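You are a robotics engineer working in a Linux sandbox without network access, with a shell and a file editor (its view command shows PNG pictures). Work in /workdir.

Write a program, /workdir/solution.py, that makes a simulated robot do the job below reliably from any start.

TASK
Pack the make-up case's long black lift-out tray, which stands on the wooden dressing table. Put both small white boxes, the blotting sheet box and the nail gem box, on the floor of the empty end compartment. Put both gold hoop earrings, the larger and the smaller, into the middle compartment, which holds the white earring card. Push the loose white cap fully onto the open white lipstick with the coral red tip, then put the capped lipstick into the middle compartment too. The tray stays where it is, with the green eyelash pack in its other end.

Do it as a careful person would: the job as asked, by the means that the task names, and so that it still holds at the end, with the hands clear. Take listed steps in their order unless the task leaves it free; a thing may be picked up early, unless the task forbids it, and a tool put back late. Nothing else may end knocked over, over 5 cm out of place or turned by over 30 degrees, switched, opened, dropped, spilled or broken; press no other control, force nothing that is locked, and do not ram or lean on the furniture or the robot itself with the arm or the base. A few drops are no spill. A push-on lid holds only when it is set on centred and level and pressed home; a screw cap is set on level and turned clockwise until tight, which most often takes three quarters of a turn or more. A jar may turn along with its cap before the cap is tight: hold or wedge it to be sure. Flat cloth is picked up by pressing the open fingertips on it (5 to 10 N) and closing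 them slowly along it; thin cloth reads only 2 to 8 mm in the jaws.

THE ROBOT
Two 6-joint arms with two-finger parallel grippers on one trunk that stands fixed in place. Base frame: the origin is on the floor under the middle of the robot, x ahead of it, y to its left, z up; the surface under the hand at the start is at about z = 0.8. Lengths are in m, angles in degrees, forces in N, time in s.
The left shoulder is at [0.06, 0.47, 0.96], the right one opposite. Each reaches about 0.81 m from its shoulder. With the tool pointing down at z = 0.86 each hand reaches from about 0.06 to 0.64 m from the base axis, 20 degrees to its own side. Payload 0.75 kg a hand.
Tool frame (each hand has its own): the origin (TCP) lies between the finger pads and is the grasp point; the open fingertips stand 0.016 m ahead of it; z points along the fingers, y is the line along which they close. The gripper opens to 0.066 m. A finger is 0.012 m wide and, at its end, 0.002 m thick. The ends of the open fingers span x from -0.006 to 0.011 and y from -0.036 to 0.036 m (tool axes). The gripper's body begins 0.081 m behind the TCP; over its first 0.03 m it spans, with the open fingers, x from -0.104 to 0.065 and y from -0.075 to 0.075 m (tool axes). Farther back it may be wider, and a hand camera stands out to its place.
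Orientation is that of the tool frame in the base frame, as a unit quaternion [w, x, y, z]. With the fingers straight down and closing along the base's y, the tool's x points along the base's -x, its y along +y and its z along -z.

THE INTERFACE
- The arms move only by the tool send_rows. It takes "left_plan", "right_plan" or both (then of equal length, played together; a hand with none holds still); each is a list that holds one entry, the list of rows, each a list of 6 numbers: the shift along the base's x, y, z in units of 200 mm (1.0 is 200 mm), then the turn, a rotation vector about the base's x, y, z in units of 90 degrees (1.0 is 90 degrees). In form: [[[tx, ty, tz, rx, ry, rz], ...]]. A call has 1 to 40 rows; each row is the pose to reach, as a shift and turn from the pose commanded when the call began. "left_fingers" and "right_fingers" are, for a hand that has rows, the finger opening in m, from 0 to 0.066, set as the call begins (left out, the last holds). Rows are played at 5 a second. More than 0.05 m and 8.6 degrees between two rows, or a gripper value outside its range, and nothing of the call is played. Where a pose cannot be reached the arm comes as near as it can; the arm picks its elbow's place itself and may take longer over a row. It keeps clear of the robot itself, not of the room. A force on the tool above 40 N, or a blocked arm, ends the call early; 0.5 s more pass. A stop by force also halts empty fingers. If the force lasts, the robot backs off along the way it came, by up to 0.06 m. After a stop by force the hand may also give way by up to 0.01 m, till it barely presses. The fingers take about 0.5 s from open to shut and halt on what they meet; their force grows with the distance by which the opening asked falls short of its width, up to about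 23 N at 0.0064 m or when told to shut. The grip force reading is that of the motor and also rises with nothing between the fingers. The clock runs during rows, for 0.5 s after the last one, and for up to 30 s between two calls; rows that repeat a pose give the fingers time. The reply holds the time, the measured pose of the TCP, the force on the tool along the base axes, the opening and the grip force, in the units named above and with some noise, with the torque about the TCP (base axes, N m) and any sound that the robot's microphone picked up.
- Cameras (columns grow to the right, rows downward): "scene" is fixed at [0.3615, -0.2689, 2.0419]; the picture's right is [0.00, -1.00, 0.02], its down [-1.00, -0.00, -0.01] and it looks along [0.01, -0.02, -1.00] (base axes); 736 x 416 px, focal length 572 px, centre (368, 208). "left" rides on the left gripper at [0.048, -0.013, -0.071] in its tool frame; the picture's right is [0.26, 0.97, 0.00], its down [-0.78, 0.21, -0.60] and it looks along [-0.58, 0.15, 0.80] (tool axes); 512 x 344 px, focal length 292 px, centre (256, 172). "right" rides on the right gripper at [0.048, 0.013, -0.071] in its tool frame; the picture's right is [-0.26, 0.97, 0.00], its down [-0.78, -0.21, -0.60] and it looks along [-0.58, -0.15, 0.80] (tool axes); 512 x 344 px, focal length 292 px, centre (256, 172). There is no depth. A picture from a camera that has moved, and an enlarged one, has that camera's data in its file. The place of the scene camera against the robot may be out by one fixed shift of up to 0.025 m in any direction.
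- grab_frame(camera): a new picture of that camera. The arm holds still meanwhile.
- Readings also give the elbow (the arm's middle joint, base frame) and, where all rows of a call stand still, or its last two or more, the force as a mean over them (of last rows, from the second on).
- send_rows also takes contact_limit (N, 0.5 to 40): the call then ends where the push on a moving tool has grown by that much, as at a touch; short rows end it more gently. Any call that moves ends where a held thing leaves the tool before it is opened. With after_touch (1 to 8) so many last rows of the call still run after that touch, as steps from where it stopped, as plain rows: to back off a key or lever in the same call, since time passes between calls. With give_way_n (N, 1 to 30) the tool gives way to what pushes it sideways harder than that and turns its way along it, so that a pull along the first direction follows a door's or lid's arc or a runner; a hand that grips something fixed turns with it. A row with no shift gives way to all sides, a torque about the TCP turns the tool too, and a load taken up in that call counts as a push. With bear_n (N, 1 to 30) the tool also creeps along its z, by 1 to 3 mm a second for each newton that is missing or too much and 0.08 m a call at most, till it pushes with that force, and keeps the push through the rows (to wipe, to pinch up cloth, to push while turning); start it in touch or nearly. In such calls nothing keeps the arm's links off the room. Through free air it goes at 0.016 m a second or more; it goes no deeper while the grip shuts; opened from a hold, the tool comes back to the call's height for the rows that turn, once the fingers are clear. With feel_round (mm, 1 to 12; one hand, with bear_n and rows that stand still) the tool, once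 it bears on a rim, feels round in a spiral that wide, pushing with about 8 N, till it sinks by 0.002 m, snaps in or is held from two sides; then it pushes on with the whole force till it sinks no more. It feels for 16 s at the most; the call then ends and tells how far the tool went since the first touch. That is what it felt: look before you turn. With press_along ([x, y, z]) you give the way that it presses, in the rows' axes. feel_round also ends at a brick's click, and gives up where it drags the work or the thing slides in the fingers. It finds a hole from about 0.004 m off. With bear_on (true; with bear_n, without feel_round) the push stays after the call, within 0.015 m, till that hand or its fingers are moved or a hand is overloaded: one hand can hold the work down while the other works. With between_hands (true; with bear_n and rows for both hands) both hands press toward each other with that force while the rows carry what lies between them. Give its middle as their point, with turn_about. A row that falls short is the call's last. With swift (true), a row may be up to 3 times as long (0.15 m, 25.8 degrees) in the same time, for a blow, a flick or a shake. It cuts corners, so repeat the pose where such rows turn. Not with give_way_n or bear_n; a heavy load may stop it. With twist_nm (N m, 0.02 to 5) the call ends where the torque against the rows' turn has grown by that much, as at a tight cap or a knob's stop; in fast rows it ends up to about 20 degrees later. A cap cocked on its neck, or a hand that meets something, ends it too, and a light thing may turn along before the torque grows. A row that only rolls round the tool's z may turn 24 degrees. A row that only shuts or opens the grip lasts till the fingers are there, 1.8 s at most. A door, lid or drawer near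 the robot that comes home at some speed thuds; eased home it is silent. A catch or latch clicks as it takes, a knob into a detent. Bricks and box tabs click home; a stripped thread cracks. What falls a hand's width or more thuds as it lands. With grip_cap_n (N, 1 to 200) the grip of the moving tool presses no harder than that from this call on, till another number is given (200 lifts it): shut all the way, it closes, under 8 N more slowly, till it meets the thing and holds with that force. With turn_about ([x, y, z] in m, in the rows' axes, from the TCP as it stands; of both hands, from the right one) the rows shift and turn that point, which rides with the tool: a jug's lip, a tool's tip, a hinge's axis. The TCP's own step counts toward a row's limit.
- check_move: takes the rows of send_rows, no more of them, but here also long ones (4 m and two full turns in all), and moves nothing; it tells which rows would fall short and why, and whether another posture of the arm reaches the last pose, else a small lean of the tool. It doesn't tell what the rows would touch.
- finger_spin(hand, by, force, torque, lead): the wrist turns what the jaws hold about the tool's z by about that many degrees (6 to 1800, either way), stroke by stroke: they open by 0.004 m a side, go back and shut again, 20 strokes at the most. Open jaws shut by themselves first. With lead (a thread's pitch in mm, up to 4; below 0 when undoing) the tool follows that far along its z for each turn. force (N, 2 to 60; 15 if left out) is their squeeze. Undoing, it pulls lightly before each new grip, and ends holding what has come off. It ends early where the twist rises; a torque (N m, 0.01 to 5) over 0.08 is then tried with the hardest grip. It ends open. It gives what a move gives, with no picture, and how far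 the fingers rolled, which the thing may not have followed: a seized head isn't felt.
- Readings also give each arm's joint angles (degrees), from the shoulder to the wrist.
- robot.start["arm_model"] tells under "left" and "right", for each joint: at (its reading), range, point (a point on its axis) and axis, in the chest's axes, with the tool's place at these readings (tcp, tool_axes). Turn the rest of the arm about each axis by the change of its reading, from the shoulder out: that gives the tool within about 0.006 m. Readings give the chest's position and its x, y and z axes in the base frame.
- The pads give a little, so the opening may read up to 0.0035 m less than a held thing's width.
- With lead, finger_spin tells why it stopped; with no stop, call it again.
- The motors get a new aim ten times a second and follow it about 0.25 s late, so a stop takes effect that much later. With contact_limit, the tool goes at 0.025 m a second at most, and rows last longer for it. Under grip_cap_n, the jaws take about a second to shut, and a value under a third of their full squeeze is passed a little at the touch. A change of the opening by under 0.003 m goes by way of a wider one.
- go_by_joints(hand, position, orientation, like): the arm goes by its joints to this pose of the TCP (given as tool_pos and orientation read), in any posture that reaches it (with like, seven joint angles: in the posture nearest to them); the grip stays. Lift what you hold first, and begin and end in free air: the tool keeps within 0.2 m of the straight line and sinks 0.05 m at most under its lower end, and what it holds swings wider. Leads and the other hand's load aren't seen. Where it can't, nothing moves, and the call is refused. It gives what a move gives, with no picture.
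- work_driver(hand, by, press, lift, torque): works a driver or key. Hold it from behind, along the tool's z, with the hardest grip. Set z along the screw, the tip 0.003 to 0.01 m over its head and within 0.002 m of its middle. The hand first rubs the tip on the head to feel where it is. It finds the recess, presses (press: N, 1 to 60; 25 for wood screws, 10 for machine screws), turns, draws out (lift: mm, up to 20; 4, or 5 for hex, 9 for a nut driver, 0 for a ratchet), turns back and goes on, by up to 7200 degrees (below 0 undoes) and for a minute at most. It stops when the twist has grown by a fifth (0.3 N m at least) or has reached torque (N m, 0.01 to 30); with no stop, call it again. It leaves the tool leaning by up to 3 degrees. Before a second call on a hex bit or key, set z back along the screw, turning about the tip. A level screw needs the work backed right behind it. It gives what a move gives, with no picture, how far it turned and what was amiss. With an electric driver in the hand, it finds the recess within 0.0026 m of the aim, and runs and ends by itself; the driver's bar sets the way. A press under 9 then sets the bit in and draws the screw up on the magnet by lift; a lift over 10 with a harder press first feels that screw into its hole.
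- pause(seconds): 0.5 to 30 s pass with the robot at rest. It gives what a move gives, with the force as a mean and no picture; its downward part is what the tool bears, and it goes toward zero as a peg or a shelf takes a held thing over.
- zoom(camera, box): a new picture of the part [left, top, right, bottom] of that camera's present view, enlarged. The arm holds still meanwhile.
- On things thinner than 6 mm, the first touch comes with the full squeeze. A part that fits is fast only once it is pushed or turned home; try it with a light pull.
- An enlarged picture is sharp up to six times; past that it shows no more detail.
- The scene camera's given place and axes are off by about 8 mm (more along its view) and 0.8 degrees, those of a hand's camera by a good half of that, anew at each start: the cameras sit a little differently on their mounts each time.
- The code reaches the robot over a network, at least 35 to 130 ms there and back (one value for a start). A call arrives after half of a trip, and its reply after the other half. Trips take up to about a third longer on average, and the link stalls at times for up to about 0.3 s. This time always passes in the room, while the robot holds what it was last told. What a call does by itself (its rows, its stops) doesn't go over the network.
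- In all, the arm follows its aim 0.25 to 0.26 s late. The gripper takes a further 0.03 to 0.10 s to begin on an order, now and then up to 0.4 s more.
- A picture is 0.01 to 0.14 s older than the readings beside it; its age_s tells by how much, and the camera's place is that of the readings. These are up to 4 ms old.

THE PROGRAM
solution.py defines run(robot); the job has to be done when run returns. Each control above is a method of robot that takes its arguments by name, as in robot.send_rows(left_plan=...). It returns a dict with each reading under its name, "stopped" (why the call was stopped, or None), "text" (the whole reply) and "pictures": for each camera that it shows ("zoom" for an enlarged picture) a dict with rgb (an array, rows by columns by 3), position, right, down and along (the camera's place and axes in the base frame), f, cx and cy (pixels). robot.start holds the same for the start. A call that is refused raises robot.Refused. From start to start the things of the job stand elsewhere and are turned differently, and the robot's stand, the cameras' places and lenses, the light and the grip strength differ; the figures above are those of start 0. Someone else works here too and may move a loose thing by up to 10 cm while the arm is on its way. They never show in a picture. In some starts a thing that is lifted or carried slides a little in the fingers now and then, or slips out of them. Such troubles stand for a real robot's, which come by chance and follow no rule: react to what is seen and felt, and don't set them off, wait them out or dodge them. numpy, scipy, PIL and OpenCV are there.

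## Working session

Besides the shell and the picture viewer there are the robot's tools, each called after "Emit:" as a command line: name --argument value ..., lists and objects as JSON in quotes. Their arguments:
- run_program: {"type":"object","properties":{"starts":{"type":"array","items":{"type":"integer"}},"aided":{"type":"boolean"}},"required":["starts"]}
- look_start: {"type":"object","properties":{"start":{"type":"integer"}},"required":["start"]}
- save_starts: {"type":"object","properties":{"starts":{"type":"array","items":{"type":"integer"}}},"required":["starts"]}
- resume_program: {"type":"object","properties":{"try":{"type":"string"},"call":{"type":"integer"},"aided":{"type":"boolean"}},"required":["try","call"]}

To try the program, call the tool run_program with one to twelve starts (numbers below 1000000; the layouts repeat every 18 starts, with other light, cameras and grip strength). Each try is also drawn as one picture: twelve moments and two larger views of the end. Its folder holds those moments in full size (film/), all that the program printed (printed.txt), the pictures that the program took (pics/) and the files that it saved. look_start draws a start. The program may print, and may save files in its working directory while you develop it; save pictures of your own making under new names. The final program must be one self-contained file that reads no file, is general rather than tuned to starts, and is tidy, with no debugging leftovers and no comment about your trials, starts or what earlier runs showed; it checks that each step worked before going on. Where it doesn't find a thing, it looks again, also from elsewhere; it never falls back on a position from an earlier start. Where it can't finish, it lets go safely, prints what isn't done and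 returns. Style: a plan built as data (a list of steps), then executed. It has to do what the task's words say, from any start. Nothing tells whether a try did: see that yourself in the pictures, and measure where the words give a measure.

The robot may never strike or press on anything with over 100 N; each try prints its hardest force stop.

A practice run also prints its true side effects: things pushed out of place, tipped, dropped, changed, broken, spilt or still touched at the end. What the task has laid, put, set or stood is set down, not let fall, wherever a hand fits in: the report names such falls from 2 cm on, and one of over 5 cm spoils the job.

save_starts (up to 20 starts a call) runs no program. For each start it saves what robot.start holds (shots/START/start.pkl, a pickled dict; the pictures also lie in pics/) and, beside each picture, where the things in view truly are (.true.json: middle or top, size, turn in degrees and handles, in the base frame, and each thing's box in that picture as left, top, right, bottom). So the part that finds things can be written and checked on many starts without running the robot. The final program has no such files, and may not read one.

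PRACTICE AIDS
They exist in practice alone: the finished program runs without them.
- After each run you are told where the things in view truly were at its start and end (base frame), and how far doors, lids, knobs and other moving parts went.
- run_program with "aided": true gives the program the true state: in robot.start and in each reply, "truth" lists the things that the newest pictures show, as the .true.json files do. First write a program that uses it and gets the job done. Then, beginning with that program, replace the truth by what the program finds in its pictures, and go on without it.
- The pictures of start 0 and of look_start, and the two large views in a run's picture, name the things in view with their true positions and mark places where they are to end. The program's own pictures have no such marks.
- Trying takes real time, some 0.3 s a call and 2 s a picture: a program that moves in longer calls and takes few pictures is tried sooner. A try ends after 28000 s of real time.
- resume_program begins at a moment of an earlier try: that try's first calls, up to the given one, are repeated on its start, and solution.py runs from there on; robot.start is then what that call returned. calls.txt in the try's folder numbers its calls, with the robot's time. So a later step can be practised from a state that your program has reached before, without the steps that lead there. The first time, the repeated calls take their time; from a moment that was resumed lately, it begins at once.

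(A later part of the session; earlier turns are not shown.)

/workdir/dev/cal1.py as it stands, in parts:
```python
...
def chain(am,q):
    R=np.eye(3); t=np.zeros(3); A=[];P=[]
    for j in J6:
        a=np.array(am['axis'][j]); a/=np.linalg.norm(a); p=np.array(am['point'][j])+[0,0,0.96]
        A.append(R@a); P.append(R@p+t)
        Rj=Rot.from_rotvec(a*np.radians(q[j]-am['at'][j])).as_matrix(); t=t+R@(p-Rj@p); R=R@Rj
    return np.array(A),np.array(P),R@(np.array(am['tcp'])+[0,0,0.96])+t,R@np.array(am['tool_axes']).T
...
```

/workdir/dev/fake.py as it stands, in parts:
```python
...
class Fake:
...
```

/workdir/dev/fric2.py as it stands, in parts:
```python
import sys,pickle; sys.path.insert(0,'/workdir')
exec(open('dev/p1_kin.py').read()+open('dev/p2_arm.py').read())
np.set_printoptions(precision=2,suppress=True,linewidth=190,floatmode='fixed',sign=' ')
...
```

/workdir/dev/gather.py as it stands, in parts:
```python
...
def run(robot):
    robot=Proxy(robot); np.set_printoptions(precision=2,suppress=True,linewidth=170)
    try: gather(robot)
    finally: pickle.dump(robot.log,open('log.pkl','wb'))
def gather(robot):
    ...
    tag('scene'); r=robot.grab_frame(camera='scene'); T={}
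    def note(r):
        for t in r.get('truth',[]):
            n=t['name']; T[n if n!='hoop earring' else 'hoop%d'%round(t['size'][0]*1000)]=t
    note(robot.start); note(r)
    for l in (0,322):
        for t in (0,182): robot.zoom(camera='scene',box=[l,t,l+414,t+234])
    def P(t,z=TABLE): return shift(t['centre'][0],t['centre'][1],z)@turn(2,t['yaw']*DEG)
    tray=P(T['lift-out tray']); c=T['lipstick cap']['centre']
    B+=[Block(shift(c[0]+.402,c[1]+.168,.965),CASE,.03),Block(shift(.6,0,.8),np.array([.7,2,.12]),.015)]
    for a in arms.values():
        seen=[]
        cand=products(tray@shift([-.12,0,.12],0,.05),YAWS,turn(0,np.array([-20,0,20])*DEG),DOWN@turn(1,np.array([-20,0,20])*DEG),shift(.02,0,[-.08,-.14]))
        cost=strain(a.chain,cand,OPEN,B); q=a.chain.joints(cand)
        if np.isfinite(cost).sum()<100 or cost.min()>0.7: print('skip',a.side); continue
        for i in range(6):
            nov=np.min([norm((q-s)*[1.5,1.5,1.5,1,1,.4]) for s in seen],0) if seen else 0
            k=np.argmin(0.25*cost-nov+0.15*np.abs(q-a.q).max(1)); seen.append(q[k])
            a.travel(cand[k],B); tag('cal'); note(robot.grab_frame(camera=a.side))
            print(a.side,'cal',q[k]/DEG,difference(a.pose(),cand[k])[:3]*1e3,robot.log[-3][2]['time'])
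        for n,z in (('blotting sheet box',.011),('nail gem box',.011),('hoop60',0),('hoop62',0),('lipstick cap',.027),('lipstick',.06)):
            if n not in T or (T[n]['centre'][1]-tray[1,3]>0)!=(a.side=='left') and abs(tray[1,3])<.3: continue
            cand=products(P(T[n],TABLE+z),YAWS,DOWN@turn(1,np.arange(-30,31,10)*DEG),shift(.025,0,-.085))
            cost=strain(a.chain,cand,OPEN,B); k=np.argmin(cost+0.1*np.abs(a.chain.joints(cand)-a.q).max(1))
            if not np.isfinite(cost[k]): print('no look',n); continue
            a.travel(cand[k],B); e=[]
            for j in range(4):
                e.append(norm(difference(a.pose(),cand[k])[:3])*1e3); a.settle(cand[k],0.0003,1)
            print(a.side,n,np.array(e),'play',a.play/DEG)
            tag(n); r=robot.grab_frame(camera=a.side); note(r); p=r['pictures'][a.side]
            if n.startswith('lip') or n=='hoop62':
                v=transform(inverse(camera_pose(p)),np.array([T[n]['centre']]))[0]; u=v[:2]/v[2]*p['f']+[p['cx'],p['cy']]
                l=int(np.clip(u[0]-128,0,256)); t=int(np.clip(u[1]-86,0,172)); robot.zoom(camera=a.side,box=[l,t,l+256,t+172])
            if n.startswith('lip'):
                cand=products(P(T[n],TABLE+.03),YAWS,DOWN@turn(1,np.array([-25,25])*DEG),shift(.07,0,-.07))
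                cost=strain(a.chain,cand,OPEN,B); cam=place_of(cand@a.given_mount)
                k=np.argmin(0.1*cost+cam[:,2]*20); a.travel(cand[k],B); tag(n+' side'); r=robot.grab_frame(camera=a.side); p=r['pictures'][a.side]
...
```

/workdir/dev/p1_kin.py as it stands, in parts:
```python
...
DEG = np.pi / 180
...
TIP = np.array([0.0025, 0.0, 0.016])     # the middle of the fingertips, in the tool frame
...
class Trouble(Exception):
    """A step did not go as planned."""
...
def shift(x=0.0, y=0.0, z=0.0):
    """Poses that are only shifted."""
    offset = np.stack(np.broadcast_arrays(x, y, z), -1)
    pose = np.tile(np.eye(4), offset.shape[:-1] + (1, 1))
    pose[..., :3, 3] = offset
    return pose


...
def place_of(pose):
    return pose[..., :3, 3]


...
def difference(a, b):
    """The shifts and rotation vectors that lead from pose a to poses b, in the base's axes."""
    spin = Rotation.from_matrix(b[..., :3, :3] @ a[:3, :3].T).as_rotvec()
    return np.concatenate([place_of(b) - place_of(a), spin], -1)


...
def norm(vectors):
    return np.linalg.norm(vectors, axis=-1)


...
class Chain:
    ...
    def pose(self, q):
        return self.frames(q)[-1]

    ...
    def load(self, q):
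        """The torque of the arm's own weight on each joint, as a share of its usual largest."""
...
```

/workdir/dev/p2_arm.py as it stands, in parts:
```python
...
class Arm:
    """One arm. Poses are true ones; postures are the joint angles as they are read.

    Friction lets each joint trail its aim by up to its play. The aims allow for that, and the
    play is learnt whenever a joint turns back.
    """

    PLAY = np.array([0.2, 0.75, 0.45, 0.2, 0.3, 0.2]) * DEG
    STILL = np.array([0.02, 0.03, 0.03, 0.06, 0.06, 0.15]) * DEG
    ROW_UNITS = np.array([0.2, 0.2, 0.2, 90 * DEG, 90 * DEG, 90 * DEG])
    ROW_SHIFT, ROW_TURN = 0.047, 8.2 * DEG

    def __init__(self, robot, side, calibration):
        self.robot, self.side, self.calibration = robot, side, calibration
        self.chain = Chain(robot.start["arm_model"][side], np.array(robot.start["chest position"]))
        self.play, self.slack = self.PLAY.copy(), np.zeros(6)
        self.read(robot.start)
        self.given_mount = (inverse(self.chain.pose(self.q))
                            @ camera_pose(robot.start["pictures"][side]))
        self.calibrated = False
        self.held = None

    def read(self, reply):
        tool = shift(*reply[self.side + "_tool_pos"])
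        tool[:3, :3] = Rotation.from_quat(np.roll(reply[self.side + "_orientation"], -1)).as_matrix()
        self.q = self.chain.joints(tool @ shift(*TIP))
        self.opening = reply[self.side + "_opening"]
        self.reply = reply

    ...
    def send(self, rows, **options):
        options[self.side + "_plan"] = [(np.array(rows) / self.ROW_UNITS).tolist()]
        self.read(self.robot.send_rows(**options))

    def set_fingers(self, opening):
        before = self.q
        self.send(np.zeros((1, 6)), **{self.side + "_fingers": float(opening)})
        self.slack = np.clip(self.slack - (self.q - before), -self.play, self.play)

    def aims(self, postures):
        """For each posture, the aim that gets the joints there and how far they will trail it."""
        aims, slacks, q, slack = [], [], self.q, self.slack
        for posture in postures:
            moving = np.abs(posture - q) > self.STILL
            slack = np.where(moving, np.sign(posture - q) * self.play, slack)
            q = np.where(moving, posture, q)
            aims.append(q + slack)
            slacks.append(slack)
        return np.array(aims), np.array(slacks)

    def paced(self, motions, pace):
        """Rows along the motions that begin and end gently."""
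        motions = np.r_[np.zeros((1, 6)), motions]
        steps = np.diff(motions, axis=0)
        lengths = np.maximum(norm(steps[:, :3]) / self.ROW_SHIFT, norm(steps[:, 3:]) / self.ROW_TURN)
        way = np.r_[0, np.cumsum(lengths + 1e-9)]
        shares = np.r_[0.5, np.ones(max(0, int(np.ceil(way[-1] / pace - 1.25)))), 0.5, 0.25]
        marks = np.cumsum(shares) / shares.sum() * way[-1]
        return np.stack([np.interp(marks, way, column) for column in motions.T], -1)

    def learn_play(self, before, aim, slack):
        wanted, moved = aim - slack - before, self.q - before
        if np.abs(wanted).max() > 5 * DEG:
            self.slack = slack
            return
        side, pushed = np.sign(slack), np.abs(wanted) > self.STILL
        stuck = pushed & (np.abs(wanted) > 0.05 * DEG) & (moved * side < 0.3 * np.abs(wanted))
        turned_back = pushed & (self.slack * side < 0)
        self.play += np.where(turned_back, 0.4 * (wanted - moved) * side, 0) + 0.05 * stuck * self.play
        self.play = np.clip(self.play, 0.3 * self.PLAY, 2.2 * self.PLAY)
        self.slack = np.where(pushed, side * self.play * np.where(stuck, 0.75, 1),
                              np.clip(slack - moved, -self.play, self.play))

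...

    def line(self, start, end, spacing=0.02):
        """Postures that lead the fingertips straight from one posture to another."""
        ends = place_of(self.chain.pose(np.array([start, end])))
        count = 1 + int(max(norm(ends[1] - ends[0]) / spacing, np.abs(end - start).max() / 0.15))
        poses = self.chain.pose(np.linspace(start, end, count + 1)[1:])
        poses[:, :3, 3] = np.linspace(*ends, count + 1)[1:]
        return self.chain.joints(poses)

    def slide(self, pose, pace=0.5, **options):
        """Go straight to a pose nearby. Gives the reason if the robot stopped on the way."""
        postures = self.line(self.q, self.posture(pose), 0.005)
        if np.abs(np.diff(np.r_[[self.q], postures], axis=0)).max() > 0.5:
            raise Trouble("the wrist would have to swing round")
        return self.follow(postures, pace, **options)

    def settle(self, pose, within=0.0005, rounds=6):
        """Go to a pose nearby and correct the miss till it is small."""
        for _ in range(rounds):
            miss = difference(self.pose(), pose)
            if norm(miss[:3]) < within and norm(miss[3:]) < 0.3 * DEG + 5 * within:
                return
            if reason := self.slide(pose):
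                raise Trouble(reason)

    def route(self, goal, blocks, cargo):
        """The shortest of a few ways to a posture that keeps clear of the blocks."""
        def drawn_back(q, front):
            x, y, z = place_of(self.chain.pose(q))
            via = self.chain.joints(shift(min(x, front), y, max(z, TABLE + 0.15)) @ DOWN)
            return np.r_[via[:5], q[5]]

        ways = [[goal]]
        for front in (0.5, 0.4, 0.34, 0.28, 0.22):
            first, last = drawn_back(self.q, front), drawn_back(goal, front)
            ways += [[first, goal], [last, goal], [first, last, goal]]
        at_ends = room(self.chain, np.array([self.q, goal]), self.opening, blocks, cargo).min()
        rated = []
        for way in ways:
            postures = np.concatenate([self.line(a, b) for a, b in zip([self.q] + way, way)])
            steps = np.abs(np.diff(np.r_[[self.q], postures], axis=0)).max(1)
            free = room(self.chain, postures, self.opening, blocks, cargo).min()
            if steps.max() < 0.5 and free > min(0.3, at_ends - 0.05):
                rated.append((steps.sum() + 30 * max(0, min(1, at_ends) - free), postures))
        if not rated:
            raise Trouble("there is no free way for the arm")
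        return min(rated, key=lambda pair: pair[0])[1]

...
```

```bash
cd /workdir && python3 - <<'EOF'
s=open('dev/p2_arm.py').read()
s=s.replace('''    Friction lets each joint trail its aim by up to its play. The aims allow for that, and the
    play is learnt whenever a joint turns back.
    """

    PLAY = np.array([0.2, 0.75, 0.45, 0.2, 0.3, 0.2]) * DEG
    STILL = np.array([0.02, 0.03, 0.03, 0.06, 0.06, 0.15]) * DEG
''','''    Friction lets each joint trail its aim by up to its play; its slack is the share of that
    by which it trails now. The aims allow for it, and the play is learnt as joints turn back.
    """

    PLAY = np.array([0.18, 0.1, 0.42, 0.25, 0.25, 0.18]) * DEG
    PLAY_BY_LOAD = np.array([0, 1.1, 0, 0, 0, 0]) * DEG
    SAG_BY_LOAD = np.array([0, 1.4, 0, 0, 0, 0]) * DEG
    STILL = np.array([0.02, 0.04, 0.04, 0.06, 0.06, 0.15]) * DEG
''')
s=s.replace("self.play, self.slack = self.PLAY.copy(), np.zeros(6)","self.friction, self.slack = np.ones(6), np.zeros(6)")
a=s.index('    def set_fingers('); b=s.index('    def paced(')
s=s[:a]+'''    def set_fingers(self, opening):
        before = self.q
        self.send(np.zeros((1, 6)), **{self.side + "_fingers": float(opening)})
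        self.slack = np.clip(self.slack - (self.q - before) / self.play(before), -1, 1)

    def play(self, q):
        return self.friction * (self.PLAY + self.PLAY_BY_LOAD * np.abs(self.chain.load(q)))

    def aim(self, q, slack):
        return q + slack * self.play(q) - self.SAG_BY_LOAD * self.chain.load(q)

    def stations(self, postures):
        """The postures without their slightest changes, each with the slack that it leaves."""
        stations = [(self.q, self.slack)]
        for posture in postures:
            q, slack = stations[-1]
            moving = np.abs(posture - q) > self.STILL
            stations.append((np.where(moving, posture, q),
                             np.where(moving, np.sign(posture - q), slack)))
        return stations

'''+s[b:]
a=s.index('    def learn_play('); b=s.index('    def line(')
s=s[:a]+'''    def learn_play(self, before, q, slack):
        pushed, short = q != before, (q - self.q) / self.play(q)
        if np.abs(q - before).max() < 5 * DEG:
            turned_back = pushed & (self.slack * slack < 0)
            self.friction = np.clip(self.friction * (1 + 0.15 * turned_back * short * slack), 0.7, 1.7)
            stuck = pushed & ((self.q - before) * slack < 0.3 * np.abs(q - before))
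            slack = np.where(pushed, np.where(stuck, 0.85, 1) * slack, np.clip(slack + short, -1, 1))
        self.slack = slack

    def follow(self, postures, pace=1.0, **options):
        """Move through the postures. Gives the reason if the robot stopped on the way."""
        while len(postures):
            before, stations = self.q, self.stations(postures)
            tools = self.chain.pose(np.array([self.aim(*s) for s in stations])) @ shift(*-TIP)
            motions = difference(tools[0], tools[1:])
            count = max(1, np.logical_and.accumulate(norm(motions[:, 3:]) < 150 * DEG).sum())
            while len(rows := self.paced(motions[:count], pace)) > 40:
                count, pace = (count * 3 // 4, pace) if count > 1 else (1, pace * 1.3)
            self.send(rows, **options)
            if self.reply["stopped"]:
                self.slack = np.zeros(6)
                return self.reply["stopped"]
            self.learn_play(before, *stations[count])
            postures = postures[count:]
        return None

'''+s[b:]
a=s.index('    def settle('); b=s.index('    def route(')
s=s[:a]+'''    def settle(self, pose, within=0.001, height_within=0.002, rounds=5):
        """Correct the hand's miss of a pose till it is small, with as few joints as will do."""
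        for _ in range(rounds):
            miss = difference(self.pose(), pose)
            if abs(miss[2]) > height_within or norm(miss[:2]) > 0.003 or norm(miss[3:]) > 1.2 * DEG:
                reason = self.slide(pose)
            elif norm(miss[:2]) > within:
                wrist = np.eye(6)[3:5]
                slopes = place_of(self.chain.pose(self.q + 1e-4 * wrist) - self.chain.pose(self.q))
                turns = np.linalg.lstsq(slopes[:, :2].T / 1e-4, miss[:2], rcond=0.2)[0]
                reason = self.follow([self.q + 0.9 * turns @ wrist])
            else:
                return
            if reason:
                raise Trouble(reason)

'''+s[b:]
open('dev/p2_arm.py','w').write(s)
s=open('dev/gather.py').read()
s=s.replace("e.append(norm(difference(a.pose(),cand[k])[:3])*1e3); a.settle(cand[k],0.0003,1)","d=difference(a.pose(),cand[k])*1e3; e.append('%.1f/%.1f'%(norm(d[:2]),d[2])); a.settle(cand[k],0.0003,0.002,1)").replace("range(4):\n                d=","range(5):\n                d=")
s=s.replace("print(a.side,n,np.array(e),'play',a.play/DEG)","print(a.side,n,*e,'fr',a.friction)")
s=s.replace("            print(a.side,'cal',q[k]/DEG,difference(a.pose(),cand[k])[:3]*1e3,robot.log[-3][2]['time'])\n","            print(round(norm(difference(a.pose(),cand[k])[:3])*1e3),end=' ')\n")
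s=s.replace("c=T['lipstick cap']['centre']","c=T['lipstick cap']['centre']")
open('dev/gather.py','w').write(s)
EOF
cat dev/p1_kin.py dev/p2_arm.py dev/gather.py > solution.py; cd /tmp && python3 -c "
import sys; sys.path[:0]=['/workdir','/workdir/dev']
import solution,fake
solution.run(fake.Fake(12))" | tail -2
```

```text
left hoop60 0.6/-2.2 0.0/-0.0 0.0/-0.0 0.0/-0.0 0.0/-0.0 fr [0.7 0.7 0.7 1.  0.7 1. ]
6 3 2 7 12 6 Traceback (most recent call last):
  File "<string>", line 4, in <module>
    solution.run(fake.Fake(12))
    ~~~~~~~~~~~~^^^^^^^^^^^^^^^
  File "/workdir/solution.py", line 510, in run
    try: gather(robot)
         ~~~~~~^^^^^^^
  File "/workdir/solution.py", line 547, in gather
    a.travel(cand[k],B); e=[]
    ~~~~~~~~^^^^^^^^^^^
  File "/workdir/solution.py", line 487, in travel
    if reason := self.follow(self.route(self.posture(pose), blocks, cargo)):
                             ~~~~~~~~~~^^^^^^^^^^^^^^^^^^^^^^^^^^^^^^^^^^^
  File "/workdir/solution.py", line 483, in route
    raise Trouble("there is no free way for the arm")
solution.Trouble: there is no free way for the arm
```

Emit:
run_program --starts '[30,7]' --aided true

```text
start 30: the program crashed; ended at 69 s after 55 calls; force stops 0; side effects: none; picture: runs/009_start30/film.png
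truly, at the start (base frame, m): blotting sheet box middle [0.372, 0.252, 0.811], turned -60.0 degrees; lift-out tray card compartment top [0.375, 0.031, 0.803], turned -94.0 degrees; nail gem box middle [0.479, 0.189, 0.811], turned 33.0 degrees; hoop earring middle [0.645, -0.345, 0.802], turned -28.0 degrees; lift-out tray jewellery compartment top [0.367, -0.088, 0.803], turned -94.0 degrees; hoop earring middle [0.527, 0.074, 0.802], turned -61.0 degrees; lipstick middle [0.315, -0.385, 0.833], turned -59.0 degrees; lipstick cap middle [0.32, -0.3, 0.823], turned -90.0 degrees; lift-out tray middle [0.367, -0.088, 0.826], turned -94.0 degrees; false eyelash pack middle [0.359, -0.207, 0.812], turned -92.0 degrees; make-up case plain lid middle [0.722, -0.229, 1.139], turned to -0.0 degrees (shut 0.0, open 92.0); make-up case left latch middle [0.582, -0.134, 1.267], turned to -0.0 degrees (shut 0.0, open 120.0); earring card middle [0.395, -0.09, 0.803], turned -80.0 degrees; bronzer compact lid middle [0.59, 0.2, 0.813], turned to -0.0 degrees (shut 0.0, open 120.0); make-up case upper handle-side tray middle [0.722, -0.068, 1.045], slid to 0.0 (shut 0.0, open 0.115); bronzer compact middle [0.59, 0.2, 0.804], turned -90.0 degrees
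truly, at the end (base frame, m): blotting sheet box middle [0.372, 0.252, 0.811], turned -60.0 degrees; lift-out tray card compartment top [0.375, 0.031, 0.803], turned -94.0 degrees; nail gem box middle [0.479, 0.189, 0.811], turned 33.0 degrees; hoop earring middle [0.645, -0.345, 0.802], turned -28.0 degrees; lift-out tray jewellery compartment top [0.367, -0.088, 0.803], turned -94.0 degrees; hoop earring middle [0.527, 0.074, 0.802], turned -61.0 degrees; lipstick middle [0.315, -0.385, 0.833], turned -59.0 degrees; lift-out tray middle [0.367, -0.088, 0.826], turned -94.0 degrees; earring card middle [0.395, -0.09, 0.803], turned -80.0 degrees; false eyelash pack middle [0.359, -0.207, 0.812], turned -92.0 degrees; lipstick cap middle [0.32, -0.3, 0.823], turned -90.0 degrees; make-up case middle [0.722, -0.132, 0.965], turned 0.0 degrees; make-up case upper handle-side tray middle [0.722, -0.068, 1.045], slid to 0.0 (shut 0.0, open 0.115); bronzer compact lid middle [0.59, 0.2, 0.813], turned to -0.0 degrees (shut 0.0, open 120.0); bronzer compact middle [0.59, 0.2, 0.804], turned -90.0 degrees; make-up case left latch middle [0.582, -0.134, 1.267], turned to -0.0 degrees (shut 0.0, open 120.0)
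truly, parts that move: make-up case plain lid turns from 0 (shut) to 92 (open) degrees: -0 at the start, -0 to -0 on the way, -0 at the end; make-up case left latch turns from 0 (shut) to 120 (open) degrees: -0 at the start, -0 to -0 on the way, -0 at the end; bronzer compact lid turns from 0 (shut) to 120 (open) degrees: -0 at the start, -0 to -0 on the way, -0 at the end; make-up case upper handle-side tray slides from 0 (shut) to 115 (open) mm: 0 at the start, 0 to 0 on the way, 0 at the end; make-up case handle lid turns from 0 (shut) to 92 (open) degrees: -0 at the start, -0 to -0 on the way, -0 at the end
4 2 2 1 2 1 left blotting sheet box 1.0/0.6 0.8/0.7 0.5/0.7 0.7/0.6 0.9/0.7 fr [1.   1.   1.   0.99 1.13 1.  ]
left nail gem box 3.8/1.5 2.3/-1.6 0.6/-1.5 0.7/-1.5 0.6/-1.3 fr [0.81 1.   1.   0.86 1.13 1.  ]
left hoop60 1.0/1.2 1.5/1.1 0.9/1.4 1.5/3.4 2.1/1.8 fr [0.81 1.02 1.01 0.84 1.25 1.  ]
4 3 1 2 3 1 Traceback (most recent call last):
  File "<frozen runpy>", line 203, in _run_module_as_main
  File "<frozen runpy>", line 88, in _run_code
  File "solution.py", line 510, in run
    try: gather(robot)
         ~~~~~~^^^^^^^
  File "solution.py", line 547, in gather
    a.travel(cand[k],B); e=[]
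    ~~~~~~~~^^^^^^^^^^^
  File "solution.py", line 487, in travel
    if reason := self.follow(self.route(self.posture(pose), blocks, cargo)):
                             ~~~~~~~~~~^^^^^^^^^^^^^^^^^^^^^^^^^^^^^^^^^^^
  File "solution.py", line 483, in route
    raise Trouble("there is no free way for the arm")
<run_path>.Trouble: there is no free way for the arm

start 7: the program ran to its end; ended at 98 s after 72 calls; force stops 0; side effects: none; picture: runs/009_start7/film.png
truly, at the start (base frame, m): blotting sheet box middle [0.376, 0.755, 0.811], turned -16.0 degrees; lift-out tray card compartment top [0.332, 0.393, 0.803], turned 91.0 degrees; nail gem box middle [0.451, 0.847, 0.811], turned 170.0 degrees; hoop earring middle [0.609, 0.208, 0.802], turned -53.0 degrees; lift-out tray jewellery compartment top [0.331, 0.512, 0.803], turned 91.0 degrees; hoop earring middle [0.559, 0.633, 0.802], turned -94.0 degrees; lipstick middle [0.392, 0.213, 0.833], turned -6.0 degrees; lift-out tray middle [0.331, 0.512, 0.826], turned 91.0 degrees; earring card middle [0.303, 0.512, 0.803], turned 105.0 degrees; lipstick cap middle [0.32, 0.25, 0.823], turned -90.0 degrees; false eyelash pack middle [0.33, 0.631, 0.812], turned 93.0 degrees; make-up case handle lid middle [0.722, 0.518, 1.14], turned to -0.0 degrees (shut 0.0, open 92.0); make-up case plain lid middle [0.722, 0.321, 1.139], turned to -0.0 degrees (shut 0.0, open 92.0)
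truly, at the end (base frame, m): blotting sheet box middle [0.376, 0.755, 0.811], turned -16.0 degrees; lift-out tray card compartment top [0.332, 0.393, 0.803], turned 91.0 degrees; nail gem box middle [0.451, 0.847, 0.811], turned 170.0 degrees; hoop earring middle [0.609, 0.208, 0.802], turned -53.0 degrees; lift-out tray jewellery compartment top [0.331, 0.512, 0.803], turned 91.0 degrees; hoop earring middle [0.559, 0.633, 0.802], turned -94.0 degrees; lipstick middle [0.392, 0.213, 0.833], turned -6.0 degrees; lipstick cap middle [0.32, 0.25, 0.823], turned -90.0 degrees
truly, parts that move: make-up case handle lid turns from 0 (shut) to 92 (open) degrees: -0 at the start, -0 to -0 on the way, -0 at the end; make-up case plain lid turns from 0 (shut) to 92 (open) degrees: -0 at the start, -0 to -0 on the way, -0 at the end; bronzer compact lid turns from 0 (shut) to 120 (open) degrees: -0 at the start, -0 to -0 on the way, -0 at the end
3 2 2 2 0 2 left blotting sheet box 1.2/-1.3 0.6/-1.0 0.8/-1.2 0.7/-1.3 1.5/-1.4 fr [1.   1.   1.   0.82 1.09 1.  ]
left nail gem box 1.2/1.2 1.5/1.9 0.0/1.3 0.0/1.3 0.0/1.3 fr [1.   1.   1.   0.7  0.88 1.  ]
left hoop60 1.2/-0.3 0.6/-0.2 0.8/-0.0 0.9/-0.3 1.1/-0.4 fr [1.   1.   1.   0.77 1.07 1.  ]
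left hoop62 3.6/1.0 2.9/-1.3 0.4/-2.7 1.2/-2.0 0.4/-1.3 fr [1.   1.02 1.07 1.06 0.88 0.85]
left lipstick cap 0.9/-1.5 1.4/-1.5 1.5/-1.3 2.1/-1.3 1.5/-1.3 fr [1.   1.02 1.07 0.78 0.71 0.85]
left lipstick 1.1/0.8 1.4/1.0 1.1/0.8 0.8/0.7 0.8/0.6 fr [1.   1.02 1.07 1.   0.9  0.85]
skip right
```

```bash
cd /workdir && python3 - <<'EOF'
import pickle,cv2,numpy as np
ims=[]
for run in ('006_start5','009_start7'):
    L=pickle.load(open(f'runs/{run}/log.pkl','rb')); tag=''
    for n,k,r in L:
        if n=='tag': tag=k
        if n=='zoom' and k['camera']!='scene': ims.append(r['pictures']['zoom']['rgb'][...,::-1].copy()); cv2.putText(ims[-1],tag,(5,20),0,.6,(0,255,0),2)
ims=ims[:9]
cv2.imwrite('/tmp/m1.png',np.vstack([np.hstack(ims[i:i+3]) for i in range(0,9,3)]))
EOF
```

```text
(no output)
```

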